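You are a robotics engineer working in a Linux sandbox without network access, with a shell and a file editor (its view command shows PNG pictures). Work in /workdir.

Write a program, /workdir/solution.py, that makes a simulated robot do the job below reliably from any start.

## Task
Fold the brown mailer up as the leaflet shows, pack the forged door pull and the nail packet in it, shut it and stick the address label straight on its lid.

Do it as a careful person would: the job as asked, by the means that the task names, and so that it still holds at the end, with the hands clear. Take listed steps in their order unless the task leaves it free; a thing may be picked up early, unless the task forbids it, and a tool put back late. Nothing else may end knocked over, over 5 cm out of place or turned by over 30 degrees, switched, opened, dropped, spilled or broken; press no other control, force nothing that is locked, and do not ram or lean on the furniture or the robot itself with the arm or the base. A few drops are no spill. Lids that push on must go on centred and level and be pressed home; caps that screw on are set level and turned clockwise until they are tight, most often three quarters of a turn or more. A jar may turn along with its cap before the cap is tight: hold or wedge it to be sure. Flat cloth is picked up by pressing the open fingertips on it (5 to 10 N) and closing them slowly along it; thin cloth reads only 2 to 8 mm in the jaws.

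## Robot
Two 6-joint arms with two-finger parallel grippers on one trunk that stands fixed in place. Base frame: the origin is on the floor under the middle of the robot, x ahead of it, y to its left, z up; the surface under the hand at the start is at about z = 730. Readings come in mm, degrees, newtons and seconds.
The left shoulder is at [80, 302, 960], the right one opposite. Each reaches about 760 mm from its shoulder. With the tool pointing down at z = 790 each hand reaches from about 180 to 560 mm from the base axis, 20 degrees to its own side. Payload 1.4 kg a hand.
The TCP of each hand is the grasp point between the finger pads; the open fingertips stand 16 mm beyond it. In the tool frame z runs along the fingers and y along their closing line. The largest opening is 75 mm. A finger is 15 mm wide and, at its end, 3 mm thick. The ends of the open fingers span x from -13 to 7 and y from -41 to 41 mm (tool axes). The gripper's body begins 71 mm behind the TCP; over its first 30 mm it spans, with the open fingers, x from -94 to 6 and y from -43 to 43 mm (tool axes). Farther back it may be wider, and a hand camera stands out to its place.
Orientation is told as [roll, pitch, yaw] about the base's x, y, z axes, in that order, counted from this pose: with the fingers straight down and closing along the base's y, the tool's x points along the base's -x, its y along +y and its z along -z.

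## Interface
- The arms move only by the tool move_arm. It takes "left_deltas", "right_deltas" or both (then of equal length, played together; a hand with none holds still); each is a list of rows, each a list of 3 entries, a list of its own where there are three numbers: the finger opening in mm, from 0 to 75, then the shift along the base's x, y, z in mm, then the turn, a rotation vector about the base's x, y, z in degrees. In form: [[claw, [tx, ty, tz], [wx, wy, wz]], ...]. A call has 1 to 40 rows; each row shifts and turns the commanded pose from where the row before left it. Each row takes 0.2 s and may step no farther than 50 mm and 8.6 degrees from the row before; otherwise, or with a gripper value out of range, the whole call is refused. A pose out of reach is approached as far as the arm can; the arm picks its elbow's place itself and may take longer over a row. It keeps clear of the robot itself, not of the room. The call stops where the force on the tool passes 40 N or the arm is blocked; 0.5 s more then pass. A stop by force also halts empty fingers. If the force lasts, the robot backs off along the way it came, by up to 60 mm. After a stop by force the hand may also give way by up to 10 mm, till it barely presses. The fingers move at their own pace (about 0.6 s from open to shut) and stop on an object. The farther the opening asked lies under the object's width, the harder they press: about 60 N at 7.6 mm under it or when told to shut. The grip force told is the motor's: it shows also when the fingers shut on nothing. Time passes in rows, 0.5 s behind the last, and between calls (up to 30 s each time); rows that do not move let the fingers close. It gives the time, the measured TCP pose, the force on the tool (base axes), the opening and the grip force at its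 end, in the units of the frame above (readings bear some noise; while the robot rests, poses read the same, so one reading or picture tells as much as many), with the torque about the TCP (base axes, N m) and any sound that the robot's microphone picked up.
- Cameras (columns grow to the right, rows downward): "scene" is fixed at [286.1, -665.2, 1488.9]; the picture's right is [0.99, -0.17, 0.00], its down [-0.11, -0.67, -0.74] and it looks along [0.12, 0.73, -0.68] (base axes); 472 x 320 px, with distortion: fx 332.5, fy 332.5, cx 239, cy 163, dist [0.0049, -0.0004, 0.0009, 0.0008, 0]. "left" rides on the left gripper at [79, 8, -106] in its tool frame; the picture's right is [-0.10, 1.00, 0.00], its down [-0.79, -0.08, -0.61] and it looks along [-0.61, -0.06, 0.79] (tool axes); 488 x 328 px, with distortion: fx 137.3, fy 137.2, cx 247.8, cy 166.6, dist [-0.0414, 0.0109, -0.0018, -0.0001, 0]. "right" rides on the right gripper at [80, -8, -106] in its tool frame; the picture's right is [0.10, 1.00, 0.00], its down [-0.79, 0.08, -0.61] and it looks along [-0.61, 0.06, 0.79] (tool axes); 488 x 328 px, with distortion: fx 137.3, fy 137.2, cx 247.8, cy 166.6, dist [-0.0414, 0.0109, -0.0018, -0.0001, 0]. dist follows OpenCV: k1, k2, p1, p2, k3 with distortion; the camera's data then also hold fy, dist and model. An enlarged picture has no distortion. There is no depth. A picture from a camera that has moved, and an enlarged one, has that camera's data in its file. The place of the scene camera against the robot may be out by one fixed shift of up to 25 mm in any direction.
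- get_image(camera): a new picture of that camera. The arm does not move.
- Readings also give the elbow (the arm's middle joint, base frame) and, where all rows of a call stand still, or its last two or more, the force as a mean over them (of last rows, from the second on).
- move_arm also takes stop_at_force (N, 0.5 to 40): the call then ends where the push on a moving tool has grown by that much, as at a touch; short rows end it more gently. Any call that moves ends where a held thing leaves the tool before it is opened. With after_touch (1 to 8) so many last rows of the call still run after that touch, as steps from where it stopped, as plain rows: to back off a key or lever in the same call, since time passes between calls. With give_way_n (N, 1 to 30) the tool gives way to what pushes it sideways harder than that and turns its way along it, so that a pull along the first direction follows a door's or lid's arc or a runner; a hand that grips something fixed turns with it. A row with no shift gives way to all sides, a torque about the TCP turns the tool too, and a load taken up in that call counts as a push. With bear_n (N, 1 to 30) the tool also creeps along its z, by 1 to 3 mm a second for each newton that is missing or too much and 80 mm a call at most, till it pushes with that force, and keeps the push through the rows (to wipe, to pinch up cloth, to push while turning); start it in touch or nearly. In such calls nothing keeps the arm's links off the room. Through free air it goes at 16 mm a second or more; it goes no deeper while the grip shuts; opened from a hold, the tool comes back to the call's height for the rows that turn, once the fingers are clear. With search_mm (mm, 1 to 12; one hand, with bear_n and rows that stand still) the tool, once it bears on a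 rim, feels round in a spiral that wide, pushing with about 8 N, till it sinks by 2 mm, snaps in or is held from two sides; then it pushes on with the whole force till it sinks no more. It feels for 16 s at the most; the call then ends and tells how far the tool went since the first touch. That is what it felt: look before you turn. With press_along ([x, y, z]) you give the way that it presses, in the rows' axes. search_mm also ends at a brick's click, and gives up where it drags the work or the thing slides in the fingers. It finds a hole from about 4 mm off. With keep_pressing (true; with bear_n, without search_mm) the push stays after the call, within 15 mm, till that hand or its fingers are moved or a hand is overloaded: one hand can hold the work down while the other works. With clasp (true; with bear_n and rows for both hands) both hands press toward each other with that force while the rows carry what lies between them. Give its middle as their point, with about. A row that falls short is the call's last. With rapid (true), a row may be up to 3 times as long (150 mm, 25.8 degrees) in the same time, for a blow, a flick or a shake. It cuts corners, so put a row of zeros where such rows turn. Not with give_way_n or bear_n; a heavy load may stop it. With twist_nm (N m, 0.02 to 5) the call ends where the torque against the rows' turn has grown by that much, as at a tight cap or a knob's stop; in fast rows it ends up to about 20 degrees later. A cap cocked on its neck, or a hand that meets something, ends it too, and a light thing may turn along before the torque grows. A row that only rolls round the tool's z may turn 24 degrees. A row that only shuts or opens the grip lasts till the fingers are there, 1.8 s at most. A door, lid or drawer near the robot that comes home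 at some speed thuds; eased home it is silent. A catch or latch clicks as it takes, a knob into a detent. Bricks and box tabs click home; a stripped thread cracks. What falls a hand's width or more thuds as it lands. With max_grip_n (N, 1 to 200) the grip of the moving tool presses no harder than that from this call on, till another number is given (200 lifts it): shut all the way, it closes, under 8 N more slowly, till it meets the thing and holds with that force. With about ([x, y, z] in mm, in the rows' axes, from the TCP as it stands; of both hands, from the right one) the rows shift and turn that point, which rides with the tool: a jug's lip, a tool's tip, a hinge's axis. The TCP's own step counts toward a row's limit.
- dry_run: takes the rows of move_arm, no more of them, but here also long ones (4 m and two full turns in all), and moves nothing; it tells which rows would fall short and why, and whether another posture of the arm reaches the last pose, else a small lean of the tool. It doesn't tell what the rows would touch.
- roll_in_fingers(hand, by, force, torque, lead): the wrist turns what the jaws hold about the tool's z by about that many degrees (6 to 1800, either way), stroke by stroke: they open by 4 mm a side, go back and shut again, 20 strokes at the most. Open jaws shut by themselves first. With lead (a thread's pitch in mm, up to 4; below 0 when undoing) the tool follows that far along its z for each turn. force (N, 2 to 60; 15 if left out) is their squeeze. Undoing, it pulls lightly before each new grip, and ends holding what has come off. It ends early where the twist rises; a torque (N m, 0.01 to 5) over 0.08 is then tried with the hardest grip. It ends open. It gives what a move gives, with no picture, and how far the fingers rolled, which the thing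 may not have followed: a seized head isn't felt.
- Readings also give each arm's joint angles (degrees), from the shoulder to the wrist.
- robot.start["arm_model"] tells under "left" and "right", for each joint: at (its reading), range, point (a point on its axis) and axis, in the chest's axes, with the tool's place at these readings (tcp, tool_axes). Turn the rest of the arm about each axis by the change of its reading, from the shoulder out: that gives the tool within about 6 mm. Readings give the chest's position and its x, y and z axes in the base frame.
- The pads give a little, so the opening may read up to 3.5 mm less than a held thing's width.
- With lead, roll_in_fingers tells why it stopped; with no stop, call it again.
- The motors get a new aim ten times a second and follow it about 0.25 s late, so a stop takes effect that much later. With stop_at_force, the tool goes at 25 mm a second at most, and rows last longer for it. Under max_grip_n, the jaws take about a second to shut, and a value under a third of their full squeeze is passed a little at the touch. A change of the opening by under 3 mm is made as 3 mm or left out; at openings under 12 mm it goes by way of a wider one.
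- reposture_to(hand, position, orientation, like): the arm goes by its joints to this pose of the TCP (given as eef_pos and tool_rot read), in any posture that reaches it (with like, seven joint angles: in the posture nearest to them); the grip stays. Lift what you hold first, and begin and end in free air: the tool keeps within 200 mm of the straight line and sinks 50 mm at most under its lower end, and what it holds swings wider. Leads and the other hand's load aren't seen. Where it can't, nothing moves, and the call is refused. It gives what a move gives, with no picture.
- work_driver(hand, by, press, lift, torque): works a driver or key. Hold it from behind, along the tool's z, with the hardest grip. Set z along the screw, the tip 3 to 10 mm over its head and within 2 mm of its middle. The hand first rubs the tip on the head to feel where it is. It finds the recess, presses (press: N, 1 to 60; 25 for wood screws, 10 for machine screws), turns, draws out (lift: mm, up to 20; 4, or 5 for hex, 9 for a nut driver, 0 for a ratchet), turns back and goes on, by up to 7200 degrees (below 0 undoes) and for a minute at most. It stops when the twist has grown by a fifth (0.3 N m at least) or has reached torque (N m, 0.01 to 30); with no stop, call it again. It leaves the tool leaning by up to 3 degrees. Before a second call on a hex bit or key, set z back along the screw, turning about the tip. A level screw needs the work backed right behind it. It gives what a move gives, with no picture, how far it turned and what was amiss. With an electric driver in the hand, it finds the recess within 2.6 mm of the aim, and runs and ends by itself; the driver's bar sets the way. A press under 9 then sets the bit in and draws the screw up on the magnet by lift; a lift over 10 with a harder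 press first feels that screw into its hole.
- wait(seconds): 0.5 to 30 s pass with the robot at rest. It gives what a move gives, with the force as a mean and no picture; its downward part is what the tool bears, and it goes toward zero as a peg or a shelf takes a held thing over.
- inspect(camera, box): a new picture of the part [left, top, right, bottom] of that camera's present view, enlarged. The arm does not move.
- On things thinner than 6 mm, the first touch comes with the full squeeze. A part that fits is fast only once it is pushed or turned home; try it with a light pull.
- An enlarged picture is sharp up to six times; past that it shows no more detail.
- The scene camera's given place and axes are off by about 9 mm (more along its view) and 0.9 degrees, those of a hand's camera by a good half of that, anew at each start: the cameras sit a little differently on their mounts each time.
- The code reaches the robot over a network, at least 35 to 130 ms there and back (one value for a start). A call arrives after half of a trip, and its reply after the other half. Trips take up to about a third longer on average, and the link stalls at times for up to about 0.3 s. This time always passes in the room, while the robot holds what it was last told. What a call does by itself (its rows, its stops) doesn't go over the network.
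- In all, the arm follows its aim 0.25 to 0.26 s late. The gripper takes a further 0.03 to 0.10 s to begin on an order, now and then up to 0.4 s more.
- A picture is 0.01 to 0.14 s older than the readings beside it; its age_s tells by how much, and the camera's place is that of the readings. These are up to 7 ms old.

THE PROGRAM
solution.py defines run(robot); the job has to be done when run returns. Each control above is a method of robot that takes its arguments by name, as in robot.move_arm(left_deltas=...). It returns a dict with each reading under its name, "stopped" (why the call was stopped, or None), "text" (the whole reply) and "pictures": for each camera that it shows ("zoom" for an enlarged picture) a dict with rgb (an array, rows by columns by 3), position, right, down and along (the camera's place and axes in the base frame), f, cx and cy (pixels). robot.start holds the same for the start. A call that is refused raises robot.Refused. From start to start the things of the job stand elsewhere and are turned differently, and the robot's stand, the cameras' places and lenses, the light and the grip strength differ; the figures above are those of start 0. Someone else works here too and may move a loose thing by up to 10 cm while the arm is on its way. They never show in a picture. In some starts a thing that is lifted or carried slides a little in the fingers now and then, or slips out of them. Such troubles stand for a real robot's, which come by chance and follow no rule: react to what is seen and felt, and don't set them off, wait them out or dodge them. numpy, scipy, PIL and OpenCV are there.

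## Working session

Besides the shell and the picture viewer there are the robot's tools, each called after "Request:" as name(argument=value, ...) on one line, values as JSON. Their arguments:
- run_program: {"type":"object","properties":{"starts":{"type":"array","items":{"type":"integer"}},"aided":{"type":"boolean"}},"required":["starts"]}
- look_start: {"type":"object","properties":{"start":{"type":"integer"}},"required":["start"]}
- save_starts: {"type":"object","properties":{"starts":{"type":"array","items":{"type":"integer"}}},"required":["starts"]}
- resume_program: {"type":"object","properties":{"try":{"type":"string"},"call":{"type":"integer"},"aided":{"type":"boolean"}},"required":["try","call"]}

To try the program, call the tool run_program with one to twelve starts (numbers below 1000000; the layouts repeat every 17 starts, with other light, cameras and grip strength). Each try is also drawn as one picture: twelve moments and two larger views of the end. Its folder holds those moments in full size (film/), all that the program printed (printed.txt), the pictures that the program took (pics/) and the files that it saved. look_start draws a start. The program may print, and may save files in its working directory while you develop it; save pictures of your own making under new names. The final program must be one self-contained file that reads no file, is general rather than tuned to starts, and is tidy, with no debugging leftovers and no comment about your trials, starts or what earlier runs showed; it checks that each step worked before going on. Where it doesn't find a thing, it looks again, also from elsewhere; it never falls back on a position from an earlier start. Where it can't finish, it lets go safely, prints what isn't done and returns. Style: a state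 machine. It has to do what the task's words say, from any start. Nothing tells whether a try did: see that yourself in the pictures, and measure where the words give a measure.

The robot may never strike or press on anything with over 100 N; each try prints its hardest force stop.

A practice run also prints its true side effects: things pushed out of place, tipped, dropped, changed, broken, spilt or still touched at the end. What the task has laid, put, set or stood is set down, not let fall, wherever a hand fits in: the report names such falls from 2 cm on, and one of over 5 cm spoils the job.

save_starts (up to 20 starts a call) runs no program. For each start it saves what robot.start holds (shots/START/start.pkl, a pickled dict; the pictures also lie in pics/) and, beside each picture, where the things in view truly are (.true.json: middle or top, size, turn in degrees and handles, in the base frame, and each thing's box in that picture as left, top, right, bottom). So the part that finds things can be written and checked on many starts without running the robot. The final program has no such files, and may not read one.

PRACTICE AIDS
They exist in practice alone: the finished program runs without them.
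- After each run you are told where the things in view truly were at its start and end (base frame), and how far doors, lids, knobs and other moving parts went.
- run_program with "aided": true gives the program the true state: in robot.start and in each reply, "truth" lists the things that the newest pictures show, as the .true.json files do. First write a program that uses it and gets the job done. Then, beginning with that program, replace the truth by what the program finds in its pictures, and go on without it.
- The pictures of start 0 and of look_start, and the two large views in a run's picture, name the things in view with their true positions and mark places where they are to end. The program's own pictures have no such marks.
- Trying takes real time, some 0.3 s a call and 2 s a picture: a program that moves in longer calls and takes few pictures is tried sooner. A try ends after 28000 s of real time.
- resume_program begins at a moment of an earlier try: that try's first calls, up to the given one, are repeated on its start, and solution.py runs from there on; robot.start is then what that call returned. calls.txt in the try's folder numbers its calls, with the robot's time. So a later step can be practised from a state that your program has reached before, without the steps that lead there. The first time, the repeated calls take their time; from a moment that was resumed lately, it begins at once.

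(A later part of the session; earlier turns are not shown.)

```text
truly, at the end (base frame, mm): brown mailer middle [438.0, 40.0, 731.0], turned -92.0 degrees; forged door pull middle [407.0, 42.0, 747.0], turned 88.0 degrees; brown mailer inside top [442.0, 40.0, 733.0], turned -92.0 degrees; nail packet middle [451.0, 41.0, 742.0], turned -93.0 degrees; address label middle [425.0, -362.0, 805.0], turned -61.0 degrees; brown mailer front wall middle [384.0, 42.0, 757.0], turned to 90.9 degrees (shut 90.0, open 0.0); brown mailer tuck flap middle [377.0, 42.0, 805.0], turned to 63.3 degrees (shut 90.0, open 0.0); brown mailer lid middle [442.0, 40.0, 801.0], turned to 67.6 degrees (shut 90.0, open 0.0); brown mailer right front ear middle [405.0, -44.0, 755.0], turned to 89.5 degrees (shut 90.0, open 0.0); brown mailer left lid wing middle [437.0, 115.0, 785.0], turned to 96.0 degrees (shut 90.0, open 0.0); brown mailer right lid wing middle [431.0, -36.0, 785.0], turned to 93.0 degrees (shut 90.0, open 0.0); brown mailer left inner wall middle [441.0, 121.0, 759.0], turned to 97.7 degrees (shut 90.0, open 0.0); brown mailer left wall top middle [441.0, 125.0, 783.0], turned to 81.4 degrees (shut 90.0, open 0.0); brown mailer left outer wall middle [441.0, 129.0, 757.0], turned to 89.5 degrees (shut 90.0, open 0.0); brown mailer right inner wall middle [435.0, -41.0, 759.0], turned to 98.1 degrees (shut 90.0, open 0.0); brown mailer right wall top middle [435.0, -45.0, 783.0], turned to 81.0 degrees (shut 90.0, open 0.0)
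truly, parts that move: brown mailer right back ear turns from 90 (shut) to 0 (open) degrees: 0 at the start, -49.2 to 140.2 on the way, 89.5 at the end; brown mailer back wall turns from 90 (shut) to 0 (open) degrees: -0 at the start, -0.3 to 153.5 on the way, 91.3 at the end; brown mailer right lid wing turns from 90 (shut) to 0 (open) degrees: 0 at the start, -0.1 to 163.1 on the way, 93 at the end; brown mailer right outer wall turns from 90 (shut) to 0 (open) degrees: -0 at the start, -0 to 90.5 on the way, 89.5 at the end; brown mailer right wall top turns from 90 (shut) to 0 (open) degrees: 0 at the start, -0.2 to 99.5 on the way, 81 at the end; brown mailer lid turns from 90 (shut) to 0 (open) degrees: -0 at the start, -22.1 to 86.1 on the way, 67.6 at the end; brown mailer right inner wall turns from 90 (shut) to 0 (open) degrees: 0 at the start, 0 to 106.2 on the way, 98.1 at the end; brown mailer left inner wall turns from 90 (shut) to 0 (open) degrees: 0 at the start, 0 to 111.2 on the way, 97.7 at the end
shut: the lid does not stay shut
shut: the lid does not stay shut
shut: the lid does not stay shut
shut: the lid does not stay shut
shut: the front wall is not in the jaws
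TROUBLE #883 shut: the front wall is not in the jaws [('step', 717), ('shut', 597), ('station', 108), ('carry', 157), ('take_wall', 182)]
shut @883 cpu 297 wall 2376

start 4: the program ran to its end; ended at 1369 s after 749 calls; force stops 0; side effects: none; picture: runs/083_start4/film.png
truly, at the start (base frame, mm): brown mailer middle [369.0, 25.0, 731.0], turned 23.0 degrees; forged door pull middle [491.0, 333.0, 744.0], turned 137.0 degrees; brown mailer inside top [367.0, 29.0, 733.0], turned 23.0 degrees; nail packet middle [337.0, 338.0, 739.0], turned -90.0 degrees; address label middle [462.0, -334.0, 805.0], turned -55.0 degrees; brown mailer left front ear middle [300.0, -89.0, 731.0], turned to -0.0 degrees (shut 90.0, open 0.0); brown mailer front wall middle [400.0, -47.0, 731.0], turned to 0.0 degrees (shut 90.0, open 0.0); brown mailer left outer wall middle [264.0, -19.0, 731.0], turned to -0.0 degrees (shut 90.0, open 0.0); brown mailer left wall top middle [238.0, -31.0, 731.0], turned to 0.0 degrees (shut 90.0, open 0.0); brown mailer left inner wall middle [212.0, -42.0, 731.0], turned to 0.0 degrees (shut 90.0, open 0.0); brown mailer left back ear middle [239.0, 55.0, 731.0], turned to 0.0 degrees (shut 90.0, open 0.0); brown mailer back wall middle [338.0, 99.0, 731.0], turned to -0.0 degrees (shut 90.0, open 0.0); brown mailer right front ear middle [499.0, -4.0, 731.0], turned to -0.0 degrees (shut 90.0, open 0.0); brown mailer right outer wall middle [474.0, 70.0, 731.0], turned to -0.0 degrees (shut 90.0, open 0.0); label feeder middle [512.0, -300.0, 767.0], turned -55.0 degrees; brown mailer left lid wing middle [219.0, 134.0, 731.0], turned to 0.0 degrees (shut 90.0, open 0.0)
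truly, at the end (base frame, mm): brown mailer middle [368.0, 46.0, 731.0], turned -91.0 degrees; brown mailer inside top [372.0, 46.0, 733.0], turned -91.0 degrees; address label middle [368.0, 45.0, 782.0], turned -90.0 degrees; brown mailer lid middle [368.0, 46.0, 780.0], turned to 91.5 degrees (shut 90.0, open 0.0); brown mailer front wall middle [314.0, 47.0, 757.0], turned to 89.4 degrees (shut 90.0, open 0.0); brown mailer tuck flap middle [317.0, 46.0, 756.0], turned to 88.0 degrees (shut 90.0, open 0.0); brown mailer left wall top middle [369.0, 131.0, 783.0], turned to 80.6 degrees (shut 90.0, open 0.0); brown mailer right wall top middle [367.0, -39.0, 783.0], turned to 88.4 degrees (shut 90.0, open 0.0); brown mailer left lid wing middle [369.0, 122.0, 762.0], turned to 94.4 degrees (shut 90.0, open 0.0); brown mailer right lid wing middle [367.0, -29.0, 762.0], turned to 94.7 degrees (shut 90.0, open 0.0); brown mailer left inner wall middle [369.0, 127.0, 759.0], turned to 98.4 degrees (shut 90.0, open 0.0); brown mailer left front ear middle [338.0, 131.0, 756.0], turned to 89.5 degrees (shut 90.0, open 0.0); brown mailer back wall middle [421.0, 46.0, 757.0], turned to 91.0 degrees (shut 90.0, open 0.0); brown mailer right inner wall middle [367.0, -35.0, 758.0], turned to 90.8 degrees (shut 90.0, open 0.0); brown mailer left outer wall middle [369.0, 135.0, 757.0], turned to 89.5 degrees (shut 90.0, open 0.0); brown mailer right outer wall middle [367.0, -42.0, 757.0], turned to 89.4 degrees (shut 90.0, open 0.0)
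truly, parts that move: brown mailer left front ear turns from 90 (shut) to 0 (open) degrees: -0 at the start, -70.1 to 149.8 on the way, 89.5 at the end; brown mailer front wall turns from 90 (shut) to 0 (open) degrees: 0 at the start, 0 to 158.3 on the way, 89.4 at the end; brown mailer left outer wall turns from 90 (shut) to 0 (open) degrees: -0 at the start, -0 to 90.5 on the way, 89.5 at the end; brown mailer left wall top turns from 90 (shut) to 0 (open) degrees: 0 at the start, 0 to 97.7 on the way, 80.6 at the end; brown mailer left inner wall turns from 90 (shut) to 0 (open) degrees: 0 at the start, 0 to 107.3 on the way, 98.4 at the end; brown mailer left back ear turns from 90 (shut) to 0 (open) degrees: 0 at the start, -39.4 to 136.7 on the way, 89.5 at the end; brown mailer back wall turns from 90 (shut) to 0 (open) degrees: -0 at the start, -0.3 to 150.9 on the way, 91 at the end; brown mailer right front ear turns from 90 (shut) to 0 (open) degrees: -0 at the start, -70.1 to 150.9 on the way, 89.4 at the end
done @749 cpu 201 wall 2117

start 6: the program ran to its end; ended at 1432 s after 870 calls; force stops 0; side effects: none; picture: runs/083_start6/film.png
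truly, at the start (base frame, mm): brown mailer middle [431.0, -50.0, 731.0], turned -57.0 degrees; forged door pull middle [513.0, 173.0, 744.0], turned 11.0 degrees; brown mailer inside top [435.0, -48.0, 733.0], turned -57.0 degrees; nail packet middle [330.0, 217.0, 739.0], turned -38.0 degrees; address label middle [514.0, -289.0, 805.0], turned -121.0 degrees; brown mailer left inner wall middle [337.0, 93.0, 731.0], turned to 0.0 degrees (shut 90.0, open 0.0); brown mailer left wall top middle [353.0, 69.0, 731.0], turned to 0.0 degrees (shut 90.0, open 0.0); brown mailer left back ear middle [437.0, 83.0, 731.0], turned to 0.0 degrees (shut 90.0, open 0.0); brown mailer left outer wall middle [369.0, 45.0, 731.0], turned to -0.0 degrees (shut 90.0, open 0.0); brown mailer left lid wing middle [512.0, 117.0, 731.0], turned to 0.0 degrees (shut 90.0, open 0.0); brown mailer left front ear middle [306.0, -2.0, 731.0], turned to -0.0 degrees (shut 90.0, open 0.0); brown mailer front wall middle [365.0, -94.0, 731.0], turned to 0.0 degrees (shut 90.0, open 0.0); brown mailer back wall middle [498.0, -6.0, 731.0], turned to -0.0 degrees (shut 90.0, open 0.0); brown mailer right front ear middle [425.0, -184.0, 731.0], turned to -0.0 degrees (shut 90.0, open 0.0); brown mailer lid middle [563.0, 36.0, 731.0], turned to -0.0 degrees (shut 90.0, open 0.0); brown mailer right outer wall middle [494.0, -145.0, 731.0], turned to -0.0 degrees (shut 90.0, open 0.0)
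truly, at the end (base frame, mm): brown mailer middle [372.0, 40.0, 731.0], turned -91.0 degrees; forged door pull middle [509.0, 421.0, 744.0], turned 0.0 degrees; brown mailer inside top [376.0, 40.0, 733.0], turned -91.0 degrees; nail packet middle [363.0, 522.0, 739.0], turned 0.0 degrees; address label middle [514.0, -289.0, 805.0], turned -121.0 degrees; label feeder middle [565.0, -321.0, 767.0], turned -121.0 degrees
truly, parts that move: brown mailer left inner wall turns from 90 (shut) to 0 (open) degrees: 0 at the start, 0 to 111.2 on the way, 97.9 at the end; brown mailer left wall top turns from 90 (shut) to 0 (open) degrees: 0 at the start, -0.3 to 99.3 on the way, 81.2 at the end; brown mailer left back ear turns from 90 (shut) to 0 (open) degrees: 0 at the start, -67.4 to 90.1 on the way, 89.5 at the end; brown mailer left outer wall turns from 90 (shut) to 0 (open) degrees: -0 at the start, -0 to 90.5 on the way, 89.5 at the end; brown mailer left lid wing turns from 90 (shut) to 0 (open) degrees: 0 at the start, 0 to 2.8 on the way, 0.7 at the end; brown mailer left front ear turns from 90 (shut) to 0 (open) degrees: -0 at the start, -71.7 to 152.1 on the way, 89.5 at the end; brown mailer front wall turns from 90 (shut) to 0 (open) degrees: 0 at the start, -0.1 to 158.7 on the way, 90.5 at the end; brown mailer back wall turns from 90 (shut) to 0 (open) degrees: -0 at the start, -0.3 to 158.9 on the way, 89.4 at the end
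curl_lid: the mailer does not get to its place
curl_lid: the mailer does not get to its place
ears: stopped in row 6 (left hand): the held thing left the tool; the commanded pose is now the measured one
pack: the packet has been moved
pack: the packet has been moved
pack: the packet has been moved
pack: the packet has been moved
pack: the packet has been moved
TROUBLE #870 pack: the packet has been moved [('step', 717), ('pack', 537), ('transfer', 279)]
pack @870 cpu 171 wall 1966

start 8: the program ran to its end; ended at 1449 s after 807 calls; force stops 0; side effects: none; picture: runs/083_start8/film.png
truly, at the start (base frame, mm): brown mailer middle [382.0, 119.0, 731.0], turned -60.0 degrees; forged door pull middle [339.0, 445.0, 744.0], turned -83.0 degrees; brown mailer inside top [385.0, 121.0, 733.0], turned -60.0 degrees; nail packet middle [511.0, 391.0, 739.0], turned 145.0 degrees; address label middle [451.0, -119.0, 805.0], turned -123.0 degrees; brown mailer front wall middle [313.0, 80.0, 731.0], turned to 0.0 degrees (shut 90.0, open 0.0); brown mailer right front ear middle [368.0, -14.0, 731.0], turned to -0.0 degrees (shut 90.0, open 0.0); brown mailer left front ear middle [260.0, 174.0, 731.0], turned to -0.0 degrees (shut 90.0, open 0.0); brown mailer right outer wall middle [439.0, 20.0, 731.0], turned to -0.0 degrees (shut 90.0, open 0.0); brown mailer right wall top middle [453.0, -5.0, 731.0], turned to 0.0 degrees (shut 90.0, open 0.0); brown mailer left inner wall middle [297.0, 268.0, 731.0], turned to 0.0 degrees (shut 90.0, open 0.0); brown mailer left wall top middle [311.0, 243.0, 731.0], turned to 0.0 degrees (shut 90.0, open 0.0); brown mailer right inner wall middle [467.0, -29.0, 731.0], turned to 0.0 degrees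 (shut 90.0, open 0.0); brown mailer left outer wall middle [325.0, 218.0, 731.0], turned to -0.0 degrees (shut 90.0, open 0.0); brown mailer left back ear middle [396.0, 252.0, 731.0], turned to 0.0 degrees (shut 90.0, open 0.0); brown mailer back wall middle [451.0, 159.0, 731.0], turned to -0.0 degrees (shut 90.0, open 0.0)
truly, at the end (base frame, mm): brown mailer middle [387.0, 59.0, 731.0], turned -91.0 degrees; brown mailer inside top [391.0, 59.0, 733.0], turned -91.0 degrees; address label middle [387.0, 58.0, 782.0], turned -88.0 degrees; brown mailer lid middle [387.0, 59.0, 780.0], turned to 91.5 degrees (shut 90.0, open 0.0); brown mailer front wall middle [332.0, 60.0, 757.0], turned to 89.4 degrees (shut 90.0, open 0.0); brown mailer tuck flap middle [336.0, 59.0, 756.0], turned to 88.0 degrees (shut 90.0, open 0.0); brown mailer right wall top middle [386.0, -26.0, 783.0], turned to 81.3 degrees (shut 90.0, open 0.0); brown mailer left wall top middle [388.0, 144.0, 782.0], turned to 91.4 degrees (shut 90.0, open 0.0); brown mailer right lid wing middle [386.0, -16.0, 762.0], turned to 95.4 degrees (shut 90.0, open 0.0); brown mailer left lid wing middle [388.0, 134.0, 762.0], turned to 97.7 degrees (shut 90.0, open 0.0); brown mailer right inner wall middle [386.0, -22.0, 759.0], turned to 97.8 degrees (shut 90.0, open 0.0); brown mailer right front ear middle [355.0, -26.0, 756.0], turned to 89.5 degrees (shut 90.0, open 0.0); brown mailer back wall middle [440.0, 58.0, 757.0], turned to 91.0 degrees (shut 90.0, open 0.0); brown mailer left inner wall middle [388.0, 140.0, 757.0], turned to 87.8 degrees (shut 90.0, open 0.0); brown mailer right outer wall middle [386.0, -30.0, 757.0], turned to 89.5 degrees (shut 90.0, open 0.0); brown mailer left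 outer wall middle [388.0, 148.0, 757.0], turned to 89.4 degrees (shut 90.0, open 0.0)
truly, parts that move: brown mailer front wall turns from 90 (shut) to 0 (open) degrees: 0 at the start, -0.1 to 158.8 on the way, 89.4 at the end; brown mailer right front ear turns from 90 (shut) to 0 (open) degrees: -0 at the start, -72.1 to 144.7 on the way, 89.5 at the end; brown mailer left front ear turns from 90 (shut) to 0 (open) degrees: -0 at the start, -72.1 to 150.7 on the way, 89.5 at the end; brown mailer right outer wall turns from 90 (shut) to 0 (open) degrees: -0 at the start, -0 to 90.5 on the way, 89.5 at the end; brown mailer right wall top turns from 90 (shut) to 0 (open) degrees: 0 at the start, 0 to 99.6 on the way, 81.3 at the end; brown mailer left inner wall turns from 90 (shut) to 0 (open) degrees: 0 at the start, 0 to 108.2 on the way, 87.8 at the end; brown mailer left wall top turns from 90 (shut) to 0 (open) degrees: 0 at the start, 0 to 99 on the way, 91.4 at the end; brown mailer right inner wall turns from 90 (shut) to 0 (open) degrees: 0 at the start, 0 to 106.6 on the way, 97.8 at the end
ears: right hand out of reach, approached as far as the arm can
ears: right hand out of reach, approached as far as the arm can
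ears: right hand out of reach, approached as far as the arm can
done @807 cpu 167 wall 2233

start 11: the program ran to its end; ended at 1335 s after 761 calls; force stops 0; side effects: none; picture: runs/083_start11/film.png
truly, at the start (base frame, mm): brown mailer middle [388.0, 97.0, 731.0], turned 155.0 degrees; forged door pull middle [546.0, 308.0, 744.0], turned 96.0 degrees; brown mailer inside top [386.0, 93.0, 733.0], turned 155.0 degrees; nail packet middle [429.0, 301.0, 739.0], turned 3.0 degrees; address label middle [494.0, -269.0, 805.0], turned -87.0 degrees; brown mailer right lid wing middle [234.0, -7.0, 731.0], turned to 0.0 degrees (shut 90.0, open 0.0); brown mailer lid middle [321.0, -46.0, 731.0], turned to -0.0 degrees (shut 90.0, open 0.0); brown mailer right front ear middle [323.0, 213.0, 731.0], turned to -0.0 degrees (shut 90.0, open 0.0); brown mailer tuck flap middle [289.0, -113.0, 731.0], turned to -0.0 degrees (shut 90.0, open 0.0); brown mailer back wall middle [354.0, 24.0, 731.0], turned to -0.0 degrees (shut 90.0, open 0.0); brown mailer right back ear middle [256.0, 72.0, 731.0], turned to 0.0 degrees (shut 90.0, open 0.0); brown mailer right outer wall middle [284.0, 145.0, 731.0], turned to -0.0 degrees (shut 90.0, open 0.0); brown mailer right wall top middle [258.0, 157.0, 731.0], turned to 0.0 degrees (shut 90.0, open 0.0); brown mailer right inner wall middle [233.0, 169.0, 731.0], turned to 0.0 degrees (shut 90.0, open 0.0); brown mailer front wall middle [421.0, 168.0, 731.0], turned to 0.0 degrees (shut 90.0, open 0.0); brown mailer left lid wing middle [407.0, -87.0, 731.0], turned to 0.0 degrees (shut 90.0, open 0.0)
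truly, at the end (base frame, mm): brown mailer middle [375.0, 45.0, 731.0], turned -91.0 degrees; brown mailer inside top [379.0, 45.0, 733.0], turned -91.0 degrees; address label middle [372.0, 46.0, 782.0], turned -88.0 degrees; brown mailer lid middle [376.0, 45.0, 780.0], turned to 91.5 degrees (shut 90.0, open 0.0); brown mailer front wall middle [321.0, 46.0, 757.0], turned to 89.4 degrees (shut 90.0, open 0.0); brown mailer tuck flap middle [324.0, 45.0, 756.0], turned to 88.0 degrees (shut 90.0, open 0.0); brown mailer right wall top middle [374.0, -40.0, 783.0], turned to 81.2 degrees (shut 90.0, open 0.0); brown mailer left wall top middle [376.0, 130.0, 783.0], turned to 80.4 degrees (shut 90.0, open 0.0); brown mailer right lid wing middle [374.0, -31.0, 762.0], turned to 94.4 degrees (shut 90.0, open 0.0); brown mailer left lid wing middle [376.0, 120.0, 762.0], turned to 94.1 degrees (shut 90.0, open 0.0); brown mailer right inner wall middle [374.0, -37.0, 759.0], turned to 97.9 degrees (shut 90.0, open 0.0); brown mailer left inner wall middle [376.0, 126.0, 759.0], turned to 98.7 degrees (shut 90.0, open 0.0); brown mailer back wall middle [429.0, 44.0, 757.0], turned to 91.0 degrees (shut 90.0, open 0.0); brown mailer right outer wall middle [374.0, -44.0, 757.0], turned to 89.5 degrees (shut 90.0, open 0.0); brown mailer left outer wall middle [376.0, 133.0, 757.0], turned to 89.5 degrees (shut 90.0, open 0.0); label feeder middle [554.0, -267.0, 767.0], turned -87.0 degrees
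truly, parts that move: brown mailer right lid wing turns from 90 (shut) to 0 (open) degrees: 0 at the start, -1.5 to 168.1 on the way, 94.4 at the end; brown mailer lid turns from 90 (shut) to 0 (open) degrees: -0 at the start, -24 to 91.5 on the way, 91.5 at the end; brown mailer right front ear turns from 90 (shut) to 0 (open) degrees: -0 at the start, -69.4 to 149.8 on the way, 89.5 at the end; brown mailer tuck flap turns from 90 (shut) to 0 (open) degrees: -0 at the start, -7.5 to 111.1 on the way, 88 at the end; brown mailer back wall turns from 90 (shut) to 0 (open) degrees: -0 at the start, -0.3 to 156.1 on the way, 91 at the end; brown mailer right back ear turns from 90 (shut) to 0 (open) degrees: 0 at the start, -58.2 to 142.1 on the way, 89.5 at the end; brown mailer right outer wall turns from 90 (shut) to 0 (open) degrees: -0 at the start, -0.1 to 90.6 on the way, 89.5 at the end; brown mailer right wall top turns from 90 (shut) to 0 (open) degrees: 0 at the start, 0 to 99.5 on the way, 81.2 at the end
done @761 cpu 146 wall 2065

start 13: the program ran to its end; ended at 869 s after 481 calls; force stops 0; side effects: none; picture: runs/083_start13/film.png
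truly, at the start (base frame, mm): brown mailer middle [439.0, 127.0, 731.0], turned 141.0 degrees; forged door pull middle [475.0, 286.0, 744.0], turned -7.0 degrees; brown mailer inside top [436.0, 124.0, 733.0], turned 141.0 degrees; nail packet middle [590.0, 365.0, 739.0], turned -127.0 degrees; address label middle [559.0, -179.0, 805.0], turned -87.0 degrees; brown mailer tuck flap middle [293.0, -54.0, 731.0], turned to -0.0 degrees (shut 90.0, open 0.0); brown mailer lid middle [340.0, 4.0, 731.0], turned to -0.0 degrees (shut 90.0, open 0.0); brown mailer right lid wing middle [265.0, 63.0, 731.0], turned to 0.0 degrees (shut 90.0, open 0.0); brown mailer right front ear middle [404.0, 256.0, 731.0], turned to -0.0 degrees (shut 90.0, open 0.0); brown mailer left lid wing middle [414.0, -57.0, 731.0], turned to 0.0 degrees (shut 90.0, open 0.0); brown mailer right inner wall middle [306.0, 234.0, 731.0], turned to 0.0 degrees (shut 90.0, open 0.0); brown mailer back wall middle [389.0, 65.0, 731.0], turned to -0.0 degrees (shut 90.0, open 0.0); brown mailer right wall top middle [328.0, 216.0, 731.0], turned to 0.0 degrees (shut 90.0, open 0.0); brown mailer right outer wall middle [350.0, 198.0, 731.0], turned to -0.0 degrees (shut 90.0, open 0.0); brown mailer right back ear middle [306.0, 134.0, 731.0], turned to 0.0 degrees (shut 90.0, open 0.0); brown mailer front wall middle [489.0, 188.0, 731.0], turned to 0.0 degrees (shut 90.0, open 0.0)
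truly, at the end (base frame, mm): brown mailer middle [390.0, 143.0, 731.0], turned -79.0 degrees; forged door pull middle [475.0, 286.0, 744.0], turned -7.0 degrees; brown mailer inside top [394.0, 144.0, 733.0], turned -79.0 degrees; nail packet middle [407.0, 149.0, 742.0], turned 102.0 degrees; address label middle [559.0, -179.0, 805.0], turned -87.0 degrees; brown mailer lid middle [448.0, 154.0, 835.0], turned to -3.6 degrees (shut 90.0, open 0.0); brown mailer right wall top middle [406.0, 60.0, 783.0], turned to 80.5 degrees (shut 90.0, open 0.0); brown mailer right lid wing middle [466.0, 61.0, 836.0], turned to 0.0 degrees (shut 90.0, open 0.0); brown mailer tuck flap middle [451.0, 155.0, 909.0], turned to 6.3 degrees (shut 90.0, open 0.0); brown mailer right inner wall middle [406.0, 63.0, 759.0], turned to 98.6 degrees (shut 90.0, open 0.0); brown mailer right outer wall middle [407.0, 56.0, 757.0], turned to 89.5 degrees (shut 90.0, open 0.0); brown mailer right front ear middle [376.0, 54.0, 755.0], turned to 89.5 degrees (shut 90.0, open 0.0); brown mailer front wall middle [337.0, 133.0, 757.0], turned to 90.4 degrees (shut 90.0, open 0.0); brown mailer back wall middle [444.0, 154.0, 757.0], turned to 89.4 degrees (shut 90.0, open 0.0); brown mailer left wall top middle [374.0, 227.0, 782.0], turned to 92.2 degrees (shut 90.0, open 0.0); brown mailer left lid wing middle [430.0, 248.0, 836.0], turned to -0.7 degrees (shut 90.0, open 0.0)
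truly, parts that move: brown mailer tuck flap turns from 90 (shut) to 0 (open) degrees: -0 at the start, -0.8 to 35.4 on the way, 6.3 at the end; brown mailer lid turns from 90 (shut) to 0 (open) degrees: -0 at the start, -26.7 to 46.5 on the way, -3.6 at the end; brown mailer right lid wing turns from 90 (shut) to 0 (open) degrees: 0 at the start, 0 to 0 on the way, 0 at the end; brown mailer right front ear turns from 90 (shut) to 0 (open) degrees: -0 at the start, -70.6 to 149.8 on the way, 89.5 at the end; brown mailer left lid wing turns from 90 (shut) to 0 (open) degrees: 0 at the start, -0.9 to 2.2 on the way, -0.7 at the end; brown mailer right inner wall turns from 90 (shut) to 0 (open) degrees: 0 at the start, 0 to 107.9 on the way, 98.6 at the end; brown mailer back wall turns from 90 (shut) to 0 (open) degrees: -0 at the start, -0.3 to 157.2 on the way, 89.4 at the end; brown mailer right wall top turns from 90 (shut) to 0 (open) degrees: 0 at the start, 0 to 99.4 on the way, 80.5 at the end
pack: right hand out of reach, approached as far as the arm can
TROUBLE #481 pack: right hand out of reach, approached as far as the arm can [('step', 725), ('let_go', 88)]
pack @481 cpu 76 wall 1363

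start 14: the program ran to its end; ended at 311 s after 174 calls; force stops 1, the hardest at 40 N; side effects: pc box is still touched; pc box front is still touched; picture: runs/083_start14/film.png
truly, at the start (base frame, mm): brown mailer middle [369.0, 156.0, 731.0], turned 27.0 degrees; forged door pull middle [553.0, 464.0, 744.0], turned -70.0 degrees; brown mailer inside top [367.0, 160.0, 733.0], turned 27.0 degrees; nail packet middle [312.0, 448.0, 739.0], turned -19.0 degrees; address label middle [395.0, -119.0, 805.0], turned -87.0 degrees; brown mailer left front ear middle [307.0, 37.0, 731.0], turned to -0.0 degrees (shut 90.0, open 0.0); brown mailer left wall top middle [241.0, 91.0, 731.0], turned to -0.0 degrees (shut 90.0, open 0.0); brown mailer left inner wall middle [216.0, 79.0, 731.0], turned to -0.0 degrees (shut 90.0, open 0.0); brown mailer left outer wall middle [267.0, 105.0, 731.0], turned to -0.0 degrees (shut 90.0, open 0.0); brown mailer front wall middle [405.0, 86.0, 731.0], turned to 0.0 degrees (shut 90.0, open 0.0); brown mailer left back ear middle [237.0, 177.0, 731.0], turned to 0.0 degrees (shut 90.0, open 0.0); label feeder middle [456.0, -115.0, 767.0], turned -87.0 degrees; brown mailer lid middle [297.0, 297.0, 731.0], turned to -0.0 degrees (shut 90.0, open 0.0); brown mailer tuck flap middle [264.0, 363.0, 731.0], turned to -0.0 degrees (shut 90.0, open 0.0); brown mailer right lid wing middle [382.0, 341.0, 731.0], turned to 0.0 degrees (shut 90.0, open 0.0); brown mailer left lid wing middle [212.0, 254.0, 731.0], turned to 0.0 degrees (shut 90.0, open 0.0)
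truly, at the end (base frame, mm): brown mailer middle [304.0, 150.0, 731.0], turned -2.0 degrees; forged door pull middle [553.0, 464.0, 744.0], turned -70.0 degrees; brown mailer inside top [304.0, 154.0, 733.0], turned -2.0 degrees; nail packet middle [356.0, 517.0, 739.0], turned 0.0 degrees; brown mailer front wall middle [302.0, 74.0, 744.0], turned to 29.0 degrees (shut 90.0, open 0.0); brown mailer back wall middle [307.0, 230.0, 732.0], turned to 0.5 degrees (shut 90.0, open 0.0); brown mailer left outer wall middle [190.0, 153.0, 731.0], turned to -0.4 degrees (shut 90.0, open 0.0); brown mailer left back ear middle [198.0, 231.0, 732.0], turned to 0.3 degrees (shut 90.0, open 0.0); brown mailer left front ear middle [194.0, 78.0, 743.0], turned to 0.7 degrees (shut 90.0, open 0.0); brown mailer left wall top middle [162.0, 154.0, 731.0], turned to -0.0 degrees (shut 90.0, open 0.0); brown mailer right front ear middle [411.0, 72.0, 743.0], turned to 0.4 degrees (shut 90.0, open 0.0); brown mailer lid middle [309.0, 307.0, 742.0], turned to 10.4 degrees (shut 90.0, open 0.0); brown mailer left lid wing middle [213.0, 311.0, 742.0], turned to 0.3 degrees (shut 90.0, open 0.0); brown mailer left inner wall middle [133.0, 155.0, 731.0], turned to -0.0 degrees (shut 90.0, open 0.0); brown mailer right back ear middle [415.0, 225.0, 732.0], turned to 0.3 degrees (shut 90.0, open 0.0); brown mailer right outer wall middle [418.0, 147.0, 732.0], turned to 0.8 degrees (shut 90.0, open 0.0)
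truly, parts that move: brown mailer left front ear turns from 90 (shut) to 0 (open) degrees: -0 at the start, -0 to 0.8 on the way, 0.7 at the end; brown mailer left wall top turns from 90 (shut) to 0 (open) degrees: -0 at the start, -0 to -0 on the way, -0 at the end; brown mailer left inner wall turns from 90 (shut) to 0 (open) degrees: -0 at the start, -0 to -0 on the way, -0 at the end; brown mailer left outer wall turns from 90 (shut) to 0 (open) degrees: -0 at the start, -0.5 to 0.1 on the way, -0.4 at the end; brown mailer front wall turns from 90 (shut) to 0 (open) degrees: 0 at the start, 0 to 29.6 on the way, 29 at the end; brown mailer left back ear turns from 90 (shut) to 0 (open) degrees: 0 at the start, 0 to 0.3 on the way, 0.3 at the end; brown mailer lid turns from 90 (shut) to 0 (open) degrees: -0 at the start, -0.1 to 11.3 on the way, 10.4 at the end; brown mailer tuck flap turns from 90 (shut) to 0 (open) degrees: -0 at the start, -0 to 0.3 on the way, 0.1 at the end
front_wall: stopped in row 7 (right hand): the force on the tool passed its limit at 40 N (the readings are from after the stop); the commanded pose is now the measured one
front_wall: right hand out of reach, approached as far as the arm can
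TROUBLE #174 front_wall: right hand out of reach, approached as far as the arm can [('step', 725), ('let_go', 88)]
front_wall @174 cpu 41 wall 472

start 15: the program ran to its end; ended at 1262 s after 684 calls; force stops 0; side effects: none; picture: runs/083_start15/film.png
truly, at the start (base frame, mm): brown mailer middle [375.0, 75.0, 731.0], turned -153.0 degrees; forged door pull middle [609.0, 189.0, 744.0], turned -71.0 degrees; brown mailer inside top [377.0, 71.0, 733.0], turned -153.0 degrees; nail packet middle [448.0, 273.0, 739.0], turned -142.0 degrees; address label middle [373.0, -343.0, 805.0], turned -118.0 degrees; brown mailer right lid wing middle [363.0, -110.0, 731.0], turned to 0.0 degrees (shut 90.0, open 0.0); brown mailer right back ear middle [314.0, -44.0, 731.0], turned to 0.0 degrees (shut 90.0, open 0.0); brown mailer right outer wall middle [274.0, 23.0, 731.0], turned to -0.0 degrees (shut 90.0, open 0.0); brown mailer right wall top middle [248.0, 10.0, 731.0], turned to -0.0 degrees (shut 90.0, open 0.0); brown mailer lid middle [447.0, -65.0, 731.0], turned to -0.0 degrees (shut 90.0, open 0.0); brown mailer back wall middle [412.0, 4.0, 731.0], turned to -0.0 degrees (shut 90.0, open 0.0); brown mailer right inner wall middle [223.0, -3.0, 731.0], turned to -0.0 degrees (shut 90.0, open 0.0); brown mailer front wall middle [339.0, 145.0, 731.0], turned to 0.0 degrees (shut 90.0, open 0.0); brown mailer left front ear middle [436.0, 194.0, 731.0], turned to -0.0 degrees (shut 90.0, open 0.0); brown mailer tuck flap middle [481.0, -131.0, 731.0], turned to -0.0 degrees (shut 90.0, open 0.0); brown mailer right front ear middle [243.0, 95.0, 731.0], turned to -0.0 degrees (shut 90.0, open 0.0)
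truly, at the end (base frame, mm): brown mailer middle [408.0, 74.0, 731.0], turned -87.0 degrees; forged door pull middle [609.0, 189.0, 744.0], turned -71.0 degrees; brown mailer inside top [412.0, 74.0, 733.0], turned -87.0 degrees; nail packet middle [426.0, 76.0, 742.0], turned 93.0 degrees; address label middle [373.0, -343.0, 805.0], turned -118.0 degrees; brown mailer left lid wing middle [461.0, 173.0, 836.0], turned to -0.1 degrees (shut 90.0, open 0.0); brown mailer lid middle [466.0, 78.0, 835.0], turned to -3.6 degrees (shut 90.0, open 0.0); brown mailer tuck flap middle [469.0, 78.0, 909.0], turned to 6.7 degrees (shut 90.0, open 0.0); label feeder middle [426.0, -371.0, 767.0], turned -118.0 degrees; brown mailer left back ear middle [434.0, 161.0, 756.0], turned to 89.5 degrees (shut 90.0, open 0.0); brown mailer back wall middle [462.0, 77.0, 757.0], turned to 89.4 degrees (shut 90.0, open 0.0); brown mailer left wall top middle [403.0, 159.0, 783.0], turned to 80.4 degrees (shut 90.0, open 0.0); brown mailer left inner wall middle [403.0, 155.0, 759.0], turned to 98.6 degrees (shut 90.0, open 0.0); brown mailer left outer wall middle [403.0, 162.0, 757.0], turned to 89.5 degrees (shut 90.0, open 0.0); brown mailer right lid wing middle [472.0, -18.0, 836.0], turned to 0.2 degrees (shut 90.0, open 0.0); brown mailer left front ear middle [373.0, 157.0, 755.0], turned to 89.5 degrees (shut 90.0, open 0.0)
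truly, parts that move: brown mailer right lid wing turns from 90 (shut) to 0 (open) degrees: 0 at the start, -0.1 to 0.3 on the way, 0.2 at the end; brown mailer right back ear turns from 90 (shut) to 0 (open) degrees: 0 at the start, -65.5 to 138.6 on the way, 89.5 at the end; brown mailer right outer wall turns from 90 (shut) to 0 (open) degrees: -0 at the start, -0.1 to 90.5 on the way, 89.4 at the end; brown mailer right wall top turns from 90 (shut) to 0 (open) degrees: -0 at the start, -0 to 99.4 on the way, 92.4 at the end; brown mailer lid turns from 90 (shut) to 0 (open) degrees: -0 at the start, -27 to 43.6 on the way, -3.6 at the end; brown mailer back wall turns from 90 (shut) to 0 (open) degrees: -0 at the start, -0.2 to 158.3 on the way, 89.4 at the end; brown mailer right inner wall turns from 90 (shut) to 0 (open) degrees: -0 at the start, -0 to 110.1 on the way, 86.8 at the end; brown mailer front wall turns from 90 (shut) to 0 (open) degrees: 0 at the start, 0 to 158.4 on the way, 90.6 at the end
pack: the pull is not found
pack: the pull is not found
pack: the pull is not found
pack: the pull is not found
pack: the pull is not found
TROUBLE #684 pack: the pull is not found [('step', 717), ('pack', 537), ('transfer', 263), ('spot', 232)]
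pack @684 cpu 193 wall 1879

start 16: the program ran to its end; ended at 1585 s after 864 calls; force stops 0; side effects: none; picture: runs/083_start16/film.png
truly, at the start (base frame, mm): brown mailer middle [261.0, 25.0, 731.0], turned -63.0 degrees; forged door pull middle [476.0, 294.0, 744.0], turned -105.0 degrees; brown mailer inside top [265.0, 27.0, 733.0], turned -63.0 degrees; nail packet middle [251.0, 351.0, 739.0], turned -64.0 degrees; address label middle [367.0, -215.0, 805.0], turned -92.0 degrees; brown mailer right outer wall middle [312.0, -77.0, 731.0], turned to -0.0 degrees (shut 90.0, open 0.0); brown mailer front wall middle [190.0, -10.0, 731.0], turned to 0.0 degrees (shut 90.0, open 0.0); brown mailer right front ear middle [240.0, -107.0, 731.0], turned to -0.0 degrees (shut 90.0, open 0.0); brown mailer right wall top middle [325.0, -102.0, 731.0], turned to 0.0 degrees (shut 90.0, open 0.0); brown mailer back wall middle [332.0, 61.0, 731.0], turned to -0.0 degrees (shut 90.0, open 0.0); brown mailer right back ear middle [380.0, -37.0, 731.0], turned to 0.0 degrees (shut 90.0, open 0.0); brown mailer right inner wall middle [338.0, -128.0, 731.0], turned to 0.0 degrees (shut 90.0, open 0.0); brown mailer left outer wall middle [210.0, 127.0, 731.0], turned to -0.0 degrees (shut 90.0, open 0.0); brown mailer left lid wing middle [360.0, 182.0, 731.0], turned to 0.0 degrees (shut 90.0, open 0.0); brown mailer left front ear middle [143.0, 87.0, 731.0], turned to -0.0 degrees (shut 90.0, open 0.0); brown mailer left back ear middle [283.0, 157.0, 731.0], turned to 0.0 degrees (shut 90.0, open 0.0)
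truly, at the end (base frame, mm): brown mailer middle [379.0, 42.0, 731.0], turned -89.0 degrees; brown mailer inside top [383.0, 42.0, 733.0], turned -89.0 degrees; address label middle [380.0, 42.0, 782.0], turned -87.0 degrees; brown mailer lid middle [380.0, 42.0, 780.0], turned to 91.5 degrees (shut 90.0, open 0.0); brown mailer front wall middle [325.0, 41.0, 757.0], turned to 89.4 degrees (shut 90.0, open 0.0); brown mailer tuck flap middle [328.0, 41.0, 756.0], turned to 88.0 degrees (shut 90.0, open 0.0); brown mailer right wall top middle [381.0, -43.0, 783.0], turned to 80.6 degrees (shut 90.0, open 0.0); brown mailer left wall top middle [378.0, 127.0, 783.0], turned to 80.9 degrees (shut 90.0, open 0.0); brown mailer right lid wing middle [381.0, -34.0, 762.0], turned to 93.6 degrees (shut 90.0, open 0.0); brown mailer left lid wing middle [378.0, 117.0, 762.0], turned to 97.3 degrees (shut 90.0, open 0.0); brown mailer right inner wall middle [380.0, -39.0, 759.0], turned to 98.5 degrees (shut 90.0, open 0.0); brown mailer left inner wall middle [378.0, 124.0, 759.0], turned to 98.2 degrees (shut 90.0, open 0.0); brown mailer back wall middle [433.0, 43.0, 757.0], turned to 91.0 degrees (shut 90.0, open 0.0); brown mailer right outer wall middle [381.0, -46.0, 757.0], turned to 89.5 degrees (shut 90.0, open 0.0); brown mailer left outer wall middle [378.0, 131.0, 757.0], turned to 89.5 degrees (shut 90.0, open 0.0); label feeder middle [427.0, -216.0, 767.0], turned -92.0 degrees
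truly, parts that move: brown mailer right outer wall turns from 90 (shut) to 0 (open) degrees: -0 at the start, -0 to 90.5 on the way, 89.5 at the end; brown mailer front wall turns from 90 (shut) to 0 (open) degrees: 0 at the start, 0 to 159.3 on the way, 89.4 at the end; brown mailer right front ear turns from 90 (shut) to 0 (open) degrees: -0 at the start, -73.7 to 143 on the way, 89.5 at the end; brown mailer right wall top turns from 90 (shut) to 0 (open) degrees: 0 at the start, -0.1 to 99.3 on the way, 80.6 at the end; brown mailer back wall turns from 90 (shut) to 0 (open) degrees: -0 at the start, -0.7 to 157.5 on the way, 91 at the end; brown mailer right back ear turns from 90 (shut) to 0 (open) degrees: 0 at the start, -62.8 to 142.4 on the way, 89.5 at the end; brown mailer right inner wall turns from 90 (shut) to 0 (open) degrees: 0 at the start, 0 to 108.8 on the way, 98.5 at the end; brown mailer left outer wall turns from 90 (shut) to 0 (open) degrees: -0 at the start, -1.3 to 90.5 on the way, 89.5 at the end
curl_lid: the packet has been moved
pack: the packet is not in the jaws
shut: stopped in row 2 (right hand): the held thing left the tool; the commanded pose is now the measured one
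done @864 cpu 216 wall 2307

start 12: the program ran to its end; ended at 1523 s after 704 calls; force stops 0; side effects: none; picture: runs/083_start12/film.png
truly, at the start (base frame, mm): brown mailer middle [306.0, -54.0, 731.0], turned 27.0 degrees; forged door pull middle [383.0, 319.0, 744.0], turned 81.0 degrees; brown mailer inside top [304.0, -50.0, 733.0], turned 27.0 degrees; nail packet middle [246.0, 270.0, 739.0], turned -62.0 degrees; address label middle [302.0, -328.0, 805.0], turned -72.0 degrees; brown mailer front wall middle [342.0, -125.0, 731.0], turned to 0.0 degrees (shut 90.0, open 0.0); brown mailer right lid wing middle [320.0, 131.0, 731.0], turned to 0.0 degrees (shut 90.0, open 0.0); label feeder middle [359.0, -309.0, 767.0], turned -72.0 degrees; brown mailer right front ear middle [438.0, -75.0, 731.0], turned to -0.0 degrees (shut 90.0, open 0.0); brown mailer left front ear middle [244.0, -172.0, 731.0], turned to -0.0 degrees (shut 90.0, open 0.0); brown mailer right back ear middle [368.0, 65.0, 731.0], turned to 0.0 degrees (shut 90.0, open 0.0); brown mailer tuck flap middle [202.0, 153.0, 731.0], turned to -0.0 degrees (shut 90.0, open 0.0); brown mailer right outer wall middle [408.0, -3.0, 731.0], turned to -0.0 degrees (shut 90.0, open 0.0); brown mailer lid middle [236.0, 87.0, 731.0], turned to -0.0 degrees (shut 90.0, open 0.0); brown mailer left outer wall middle [204.0, -105.0, 731.0], turned to -0.0 degrees (shut 90.0, open 0.0); brown mailer right wall top middle [434.0, 10.0, 731.0], turned to 0.0 degrees (shut 90.0, open 0.0)
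truly, at the end (base frame, mm): brown mailer middle [486.0, 59.0, 731.0], turned -91.0 degrees; forged door pull middle [454.0, 56.0, 747.0], turned -90.0 degrees; brown mailer inside top [490.0, 58.0, 733.0], turned -91.0 degrees; address label middle [302.0, -328.0, 805.0], turned -72.0 degrees; brown mailer left lid wing middle [488.0, 133.0, 802.0], turned to 97.5 degrees (shut 90.0, open 0.0); brown mailer left wall top middle [488.0, 144.0, 783.0], turned to 82.4 degrees (shut 90.0, open 0.0); brown mailer tuck flap middle [437.0, 59.0, 841.0], turned to 56.5 degrees (shut 90.0, open 0.0); brown mailer lid middle [499.0, 58.0, 815.0], turned to 51.3 degrees (shut 90.0, open 0.0); brown mailer left outer wall middle [488.0, 147.0, 757.0], turned to 89.5 degrees (shut 90.0, open 0.0); brown mailer left inner wall middle [488.0, 140.0, 758.0], turned to 96.7 degrees (shut 90.0, open 0.0); brown mailer front wall middle [432.0, 60.0, 757.0], turned to 90.6 degrees (shut 90.0, open 0.0); brown mailer back wall middle [540.0, 57.0, 757.0], turned to 90.0 degrees (shut 90.0, open 0.0); brown mailer right lid wing middle [485.0, -17.0, 802.0], turned to 93.5 degrees (shut 90.0, open 0.0); brown mailer right wall top middle [484.0, -27.0, 782.0], turned to 91.9 degrees (shut 90.0, open 0.0); brown mailer right inner wall middle [484.0, -23.0, 757.0], turned to 87.3 degrees (shut 90.0, open 0.0); mailer leaflet middle [709.0, 99.0, 863.0], turned -87.0 degrees
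truly, parts that move: brown mailer front wall turns from 90 (shut) to 0 (open) degrees: 0 at the start, 0 to 159 on the way, 90.6 at the end; brown mailer right lid wing turns from 90 (shut) to 0 (open) degrees: 0 at the start, -0.1 to 161.3 on the way, 93.5 at the end; brown mailer right front ear turns from 90 (shut) to 0 (open) degrees: -0 at the start, -72.6 to 146 on the way, 89.5 at the end; brown mailer left front ear turns from 90 (shut) to 0 (open) degrees: -0 at the start, -72.6 to 151.1 on the way, 89.5 at the end; brown mailer right back ear turns from 90 (shut) to 0 (open) degrees: 0 at the start, -28.6 to 140 on the way, 89.5 at the end; brown mailer tuck flap turns from 90 (shut) to 0 (open) degrees: -0 at the start, -7.4 to 98.2 on the way, 56.5 at the end; brown mailer right outer wall turns from 90 (shut) to 0 (open) degrees: -0 at the start, -0 to 90.5 on the way, 89.5 at the end; brown mailer lid turns from 90 (shut) to 0 (open) degrees: -0 at the start, -18.8 to 85.2 on the way, 51.3 at the end
shut: the lid does not stay shut
shut: the front wall is not in the jaws
shut: the front wall is not in the jaws
shut: no free way for the left hand
shut: no free way for the left hand
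TROUBLE #704 shut: no free way for the left hand [('step', 717), ('shut', 597), ('station', 108), ('carry', 157), ('take_wall', 178), ('approach', 172)]
shut @704 cpu 334 wall 2288
```

```bash
cd /workdir; ls; wc -l src/*; ls runs | tail -15; cat b; cat tr
```

```text
b
dev
mk
mont.py
old
pics
pv
rect.py
runs
shots
solution.py
src
start0
tr
v
   142 src/a_math.py
   125 src/b_arm.py
   196 src/c_rig.py
    91 src/d_mailer.py
    69 src/e_view.py
   153 src/f_fit.py
   190 src/g_eyes.py
   107 src/h_things.py
   180 src/i_poses.py
   153 src/j_plan.py
    82 src/k_track.py
   309 src/x_hands.py
   419 src/y_job.py
  2216 total
081_start5
081_start7
082_start10
083_start0
083_start1
083_start11
083_start12
083_start13
083_start14
083_start15
083_start16
083_start2
083_start4
083_start6
083_start8
#!/bin/bash
# ./b [RUN CALL] ; env STOP=state, TRUTH=0/1 (act on the true mailer shape), JOB=files of the job (default src/[x-z]*.py)
cd /workdir; cat src/[a-w]*.py > solution.py; J0=$(wc -l < solution.py); cat ${JOB:-src/[xy]*.py} >> solution.py; J1=$(wc -l < solution.py); cat dev/h.py >> solution.py
if [ -n "$1" ]; then echo "RESUME=('$1',$2)" >> solution.py; else echo "RESUME=None" >> solution.py; fi
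echo "GOTO='$GOTO'; STOP='$STOP'; TRUTH=${TRUTH:-0}; SNAP=(${SNAP}); TRIES=${TRIES:-99}; JOB0=$J0; JOB1=$((J1+1))" >> solution.py; python3 -m pyflakes solution.py 2>/dev/null | head; python3 -c "import ast;ast.parse(open('solution.py').read())"
#!/bin/bash
# ./tr RUN from to : compact trace
awk -v a=$2 -v b=$3 '{n=$1; sub(/^#/,"",n); if (n+0>0) c=n+0; if (c>=a && c<=b) print}' runs/$1/trace.txt | sed 's/move_arm //; s/step:[0-9]*\///; s/ [0-9]*s / /; s/\[ */[/g; s/  */ /g; s/ $//' | tr '\n' ';'; echo
```

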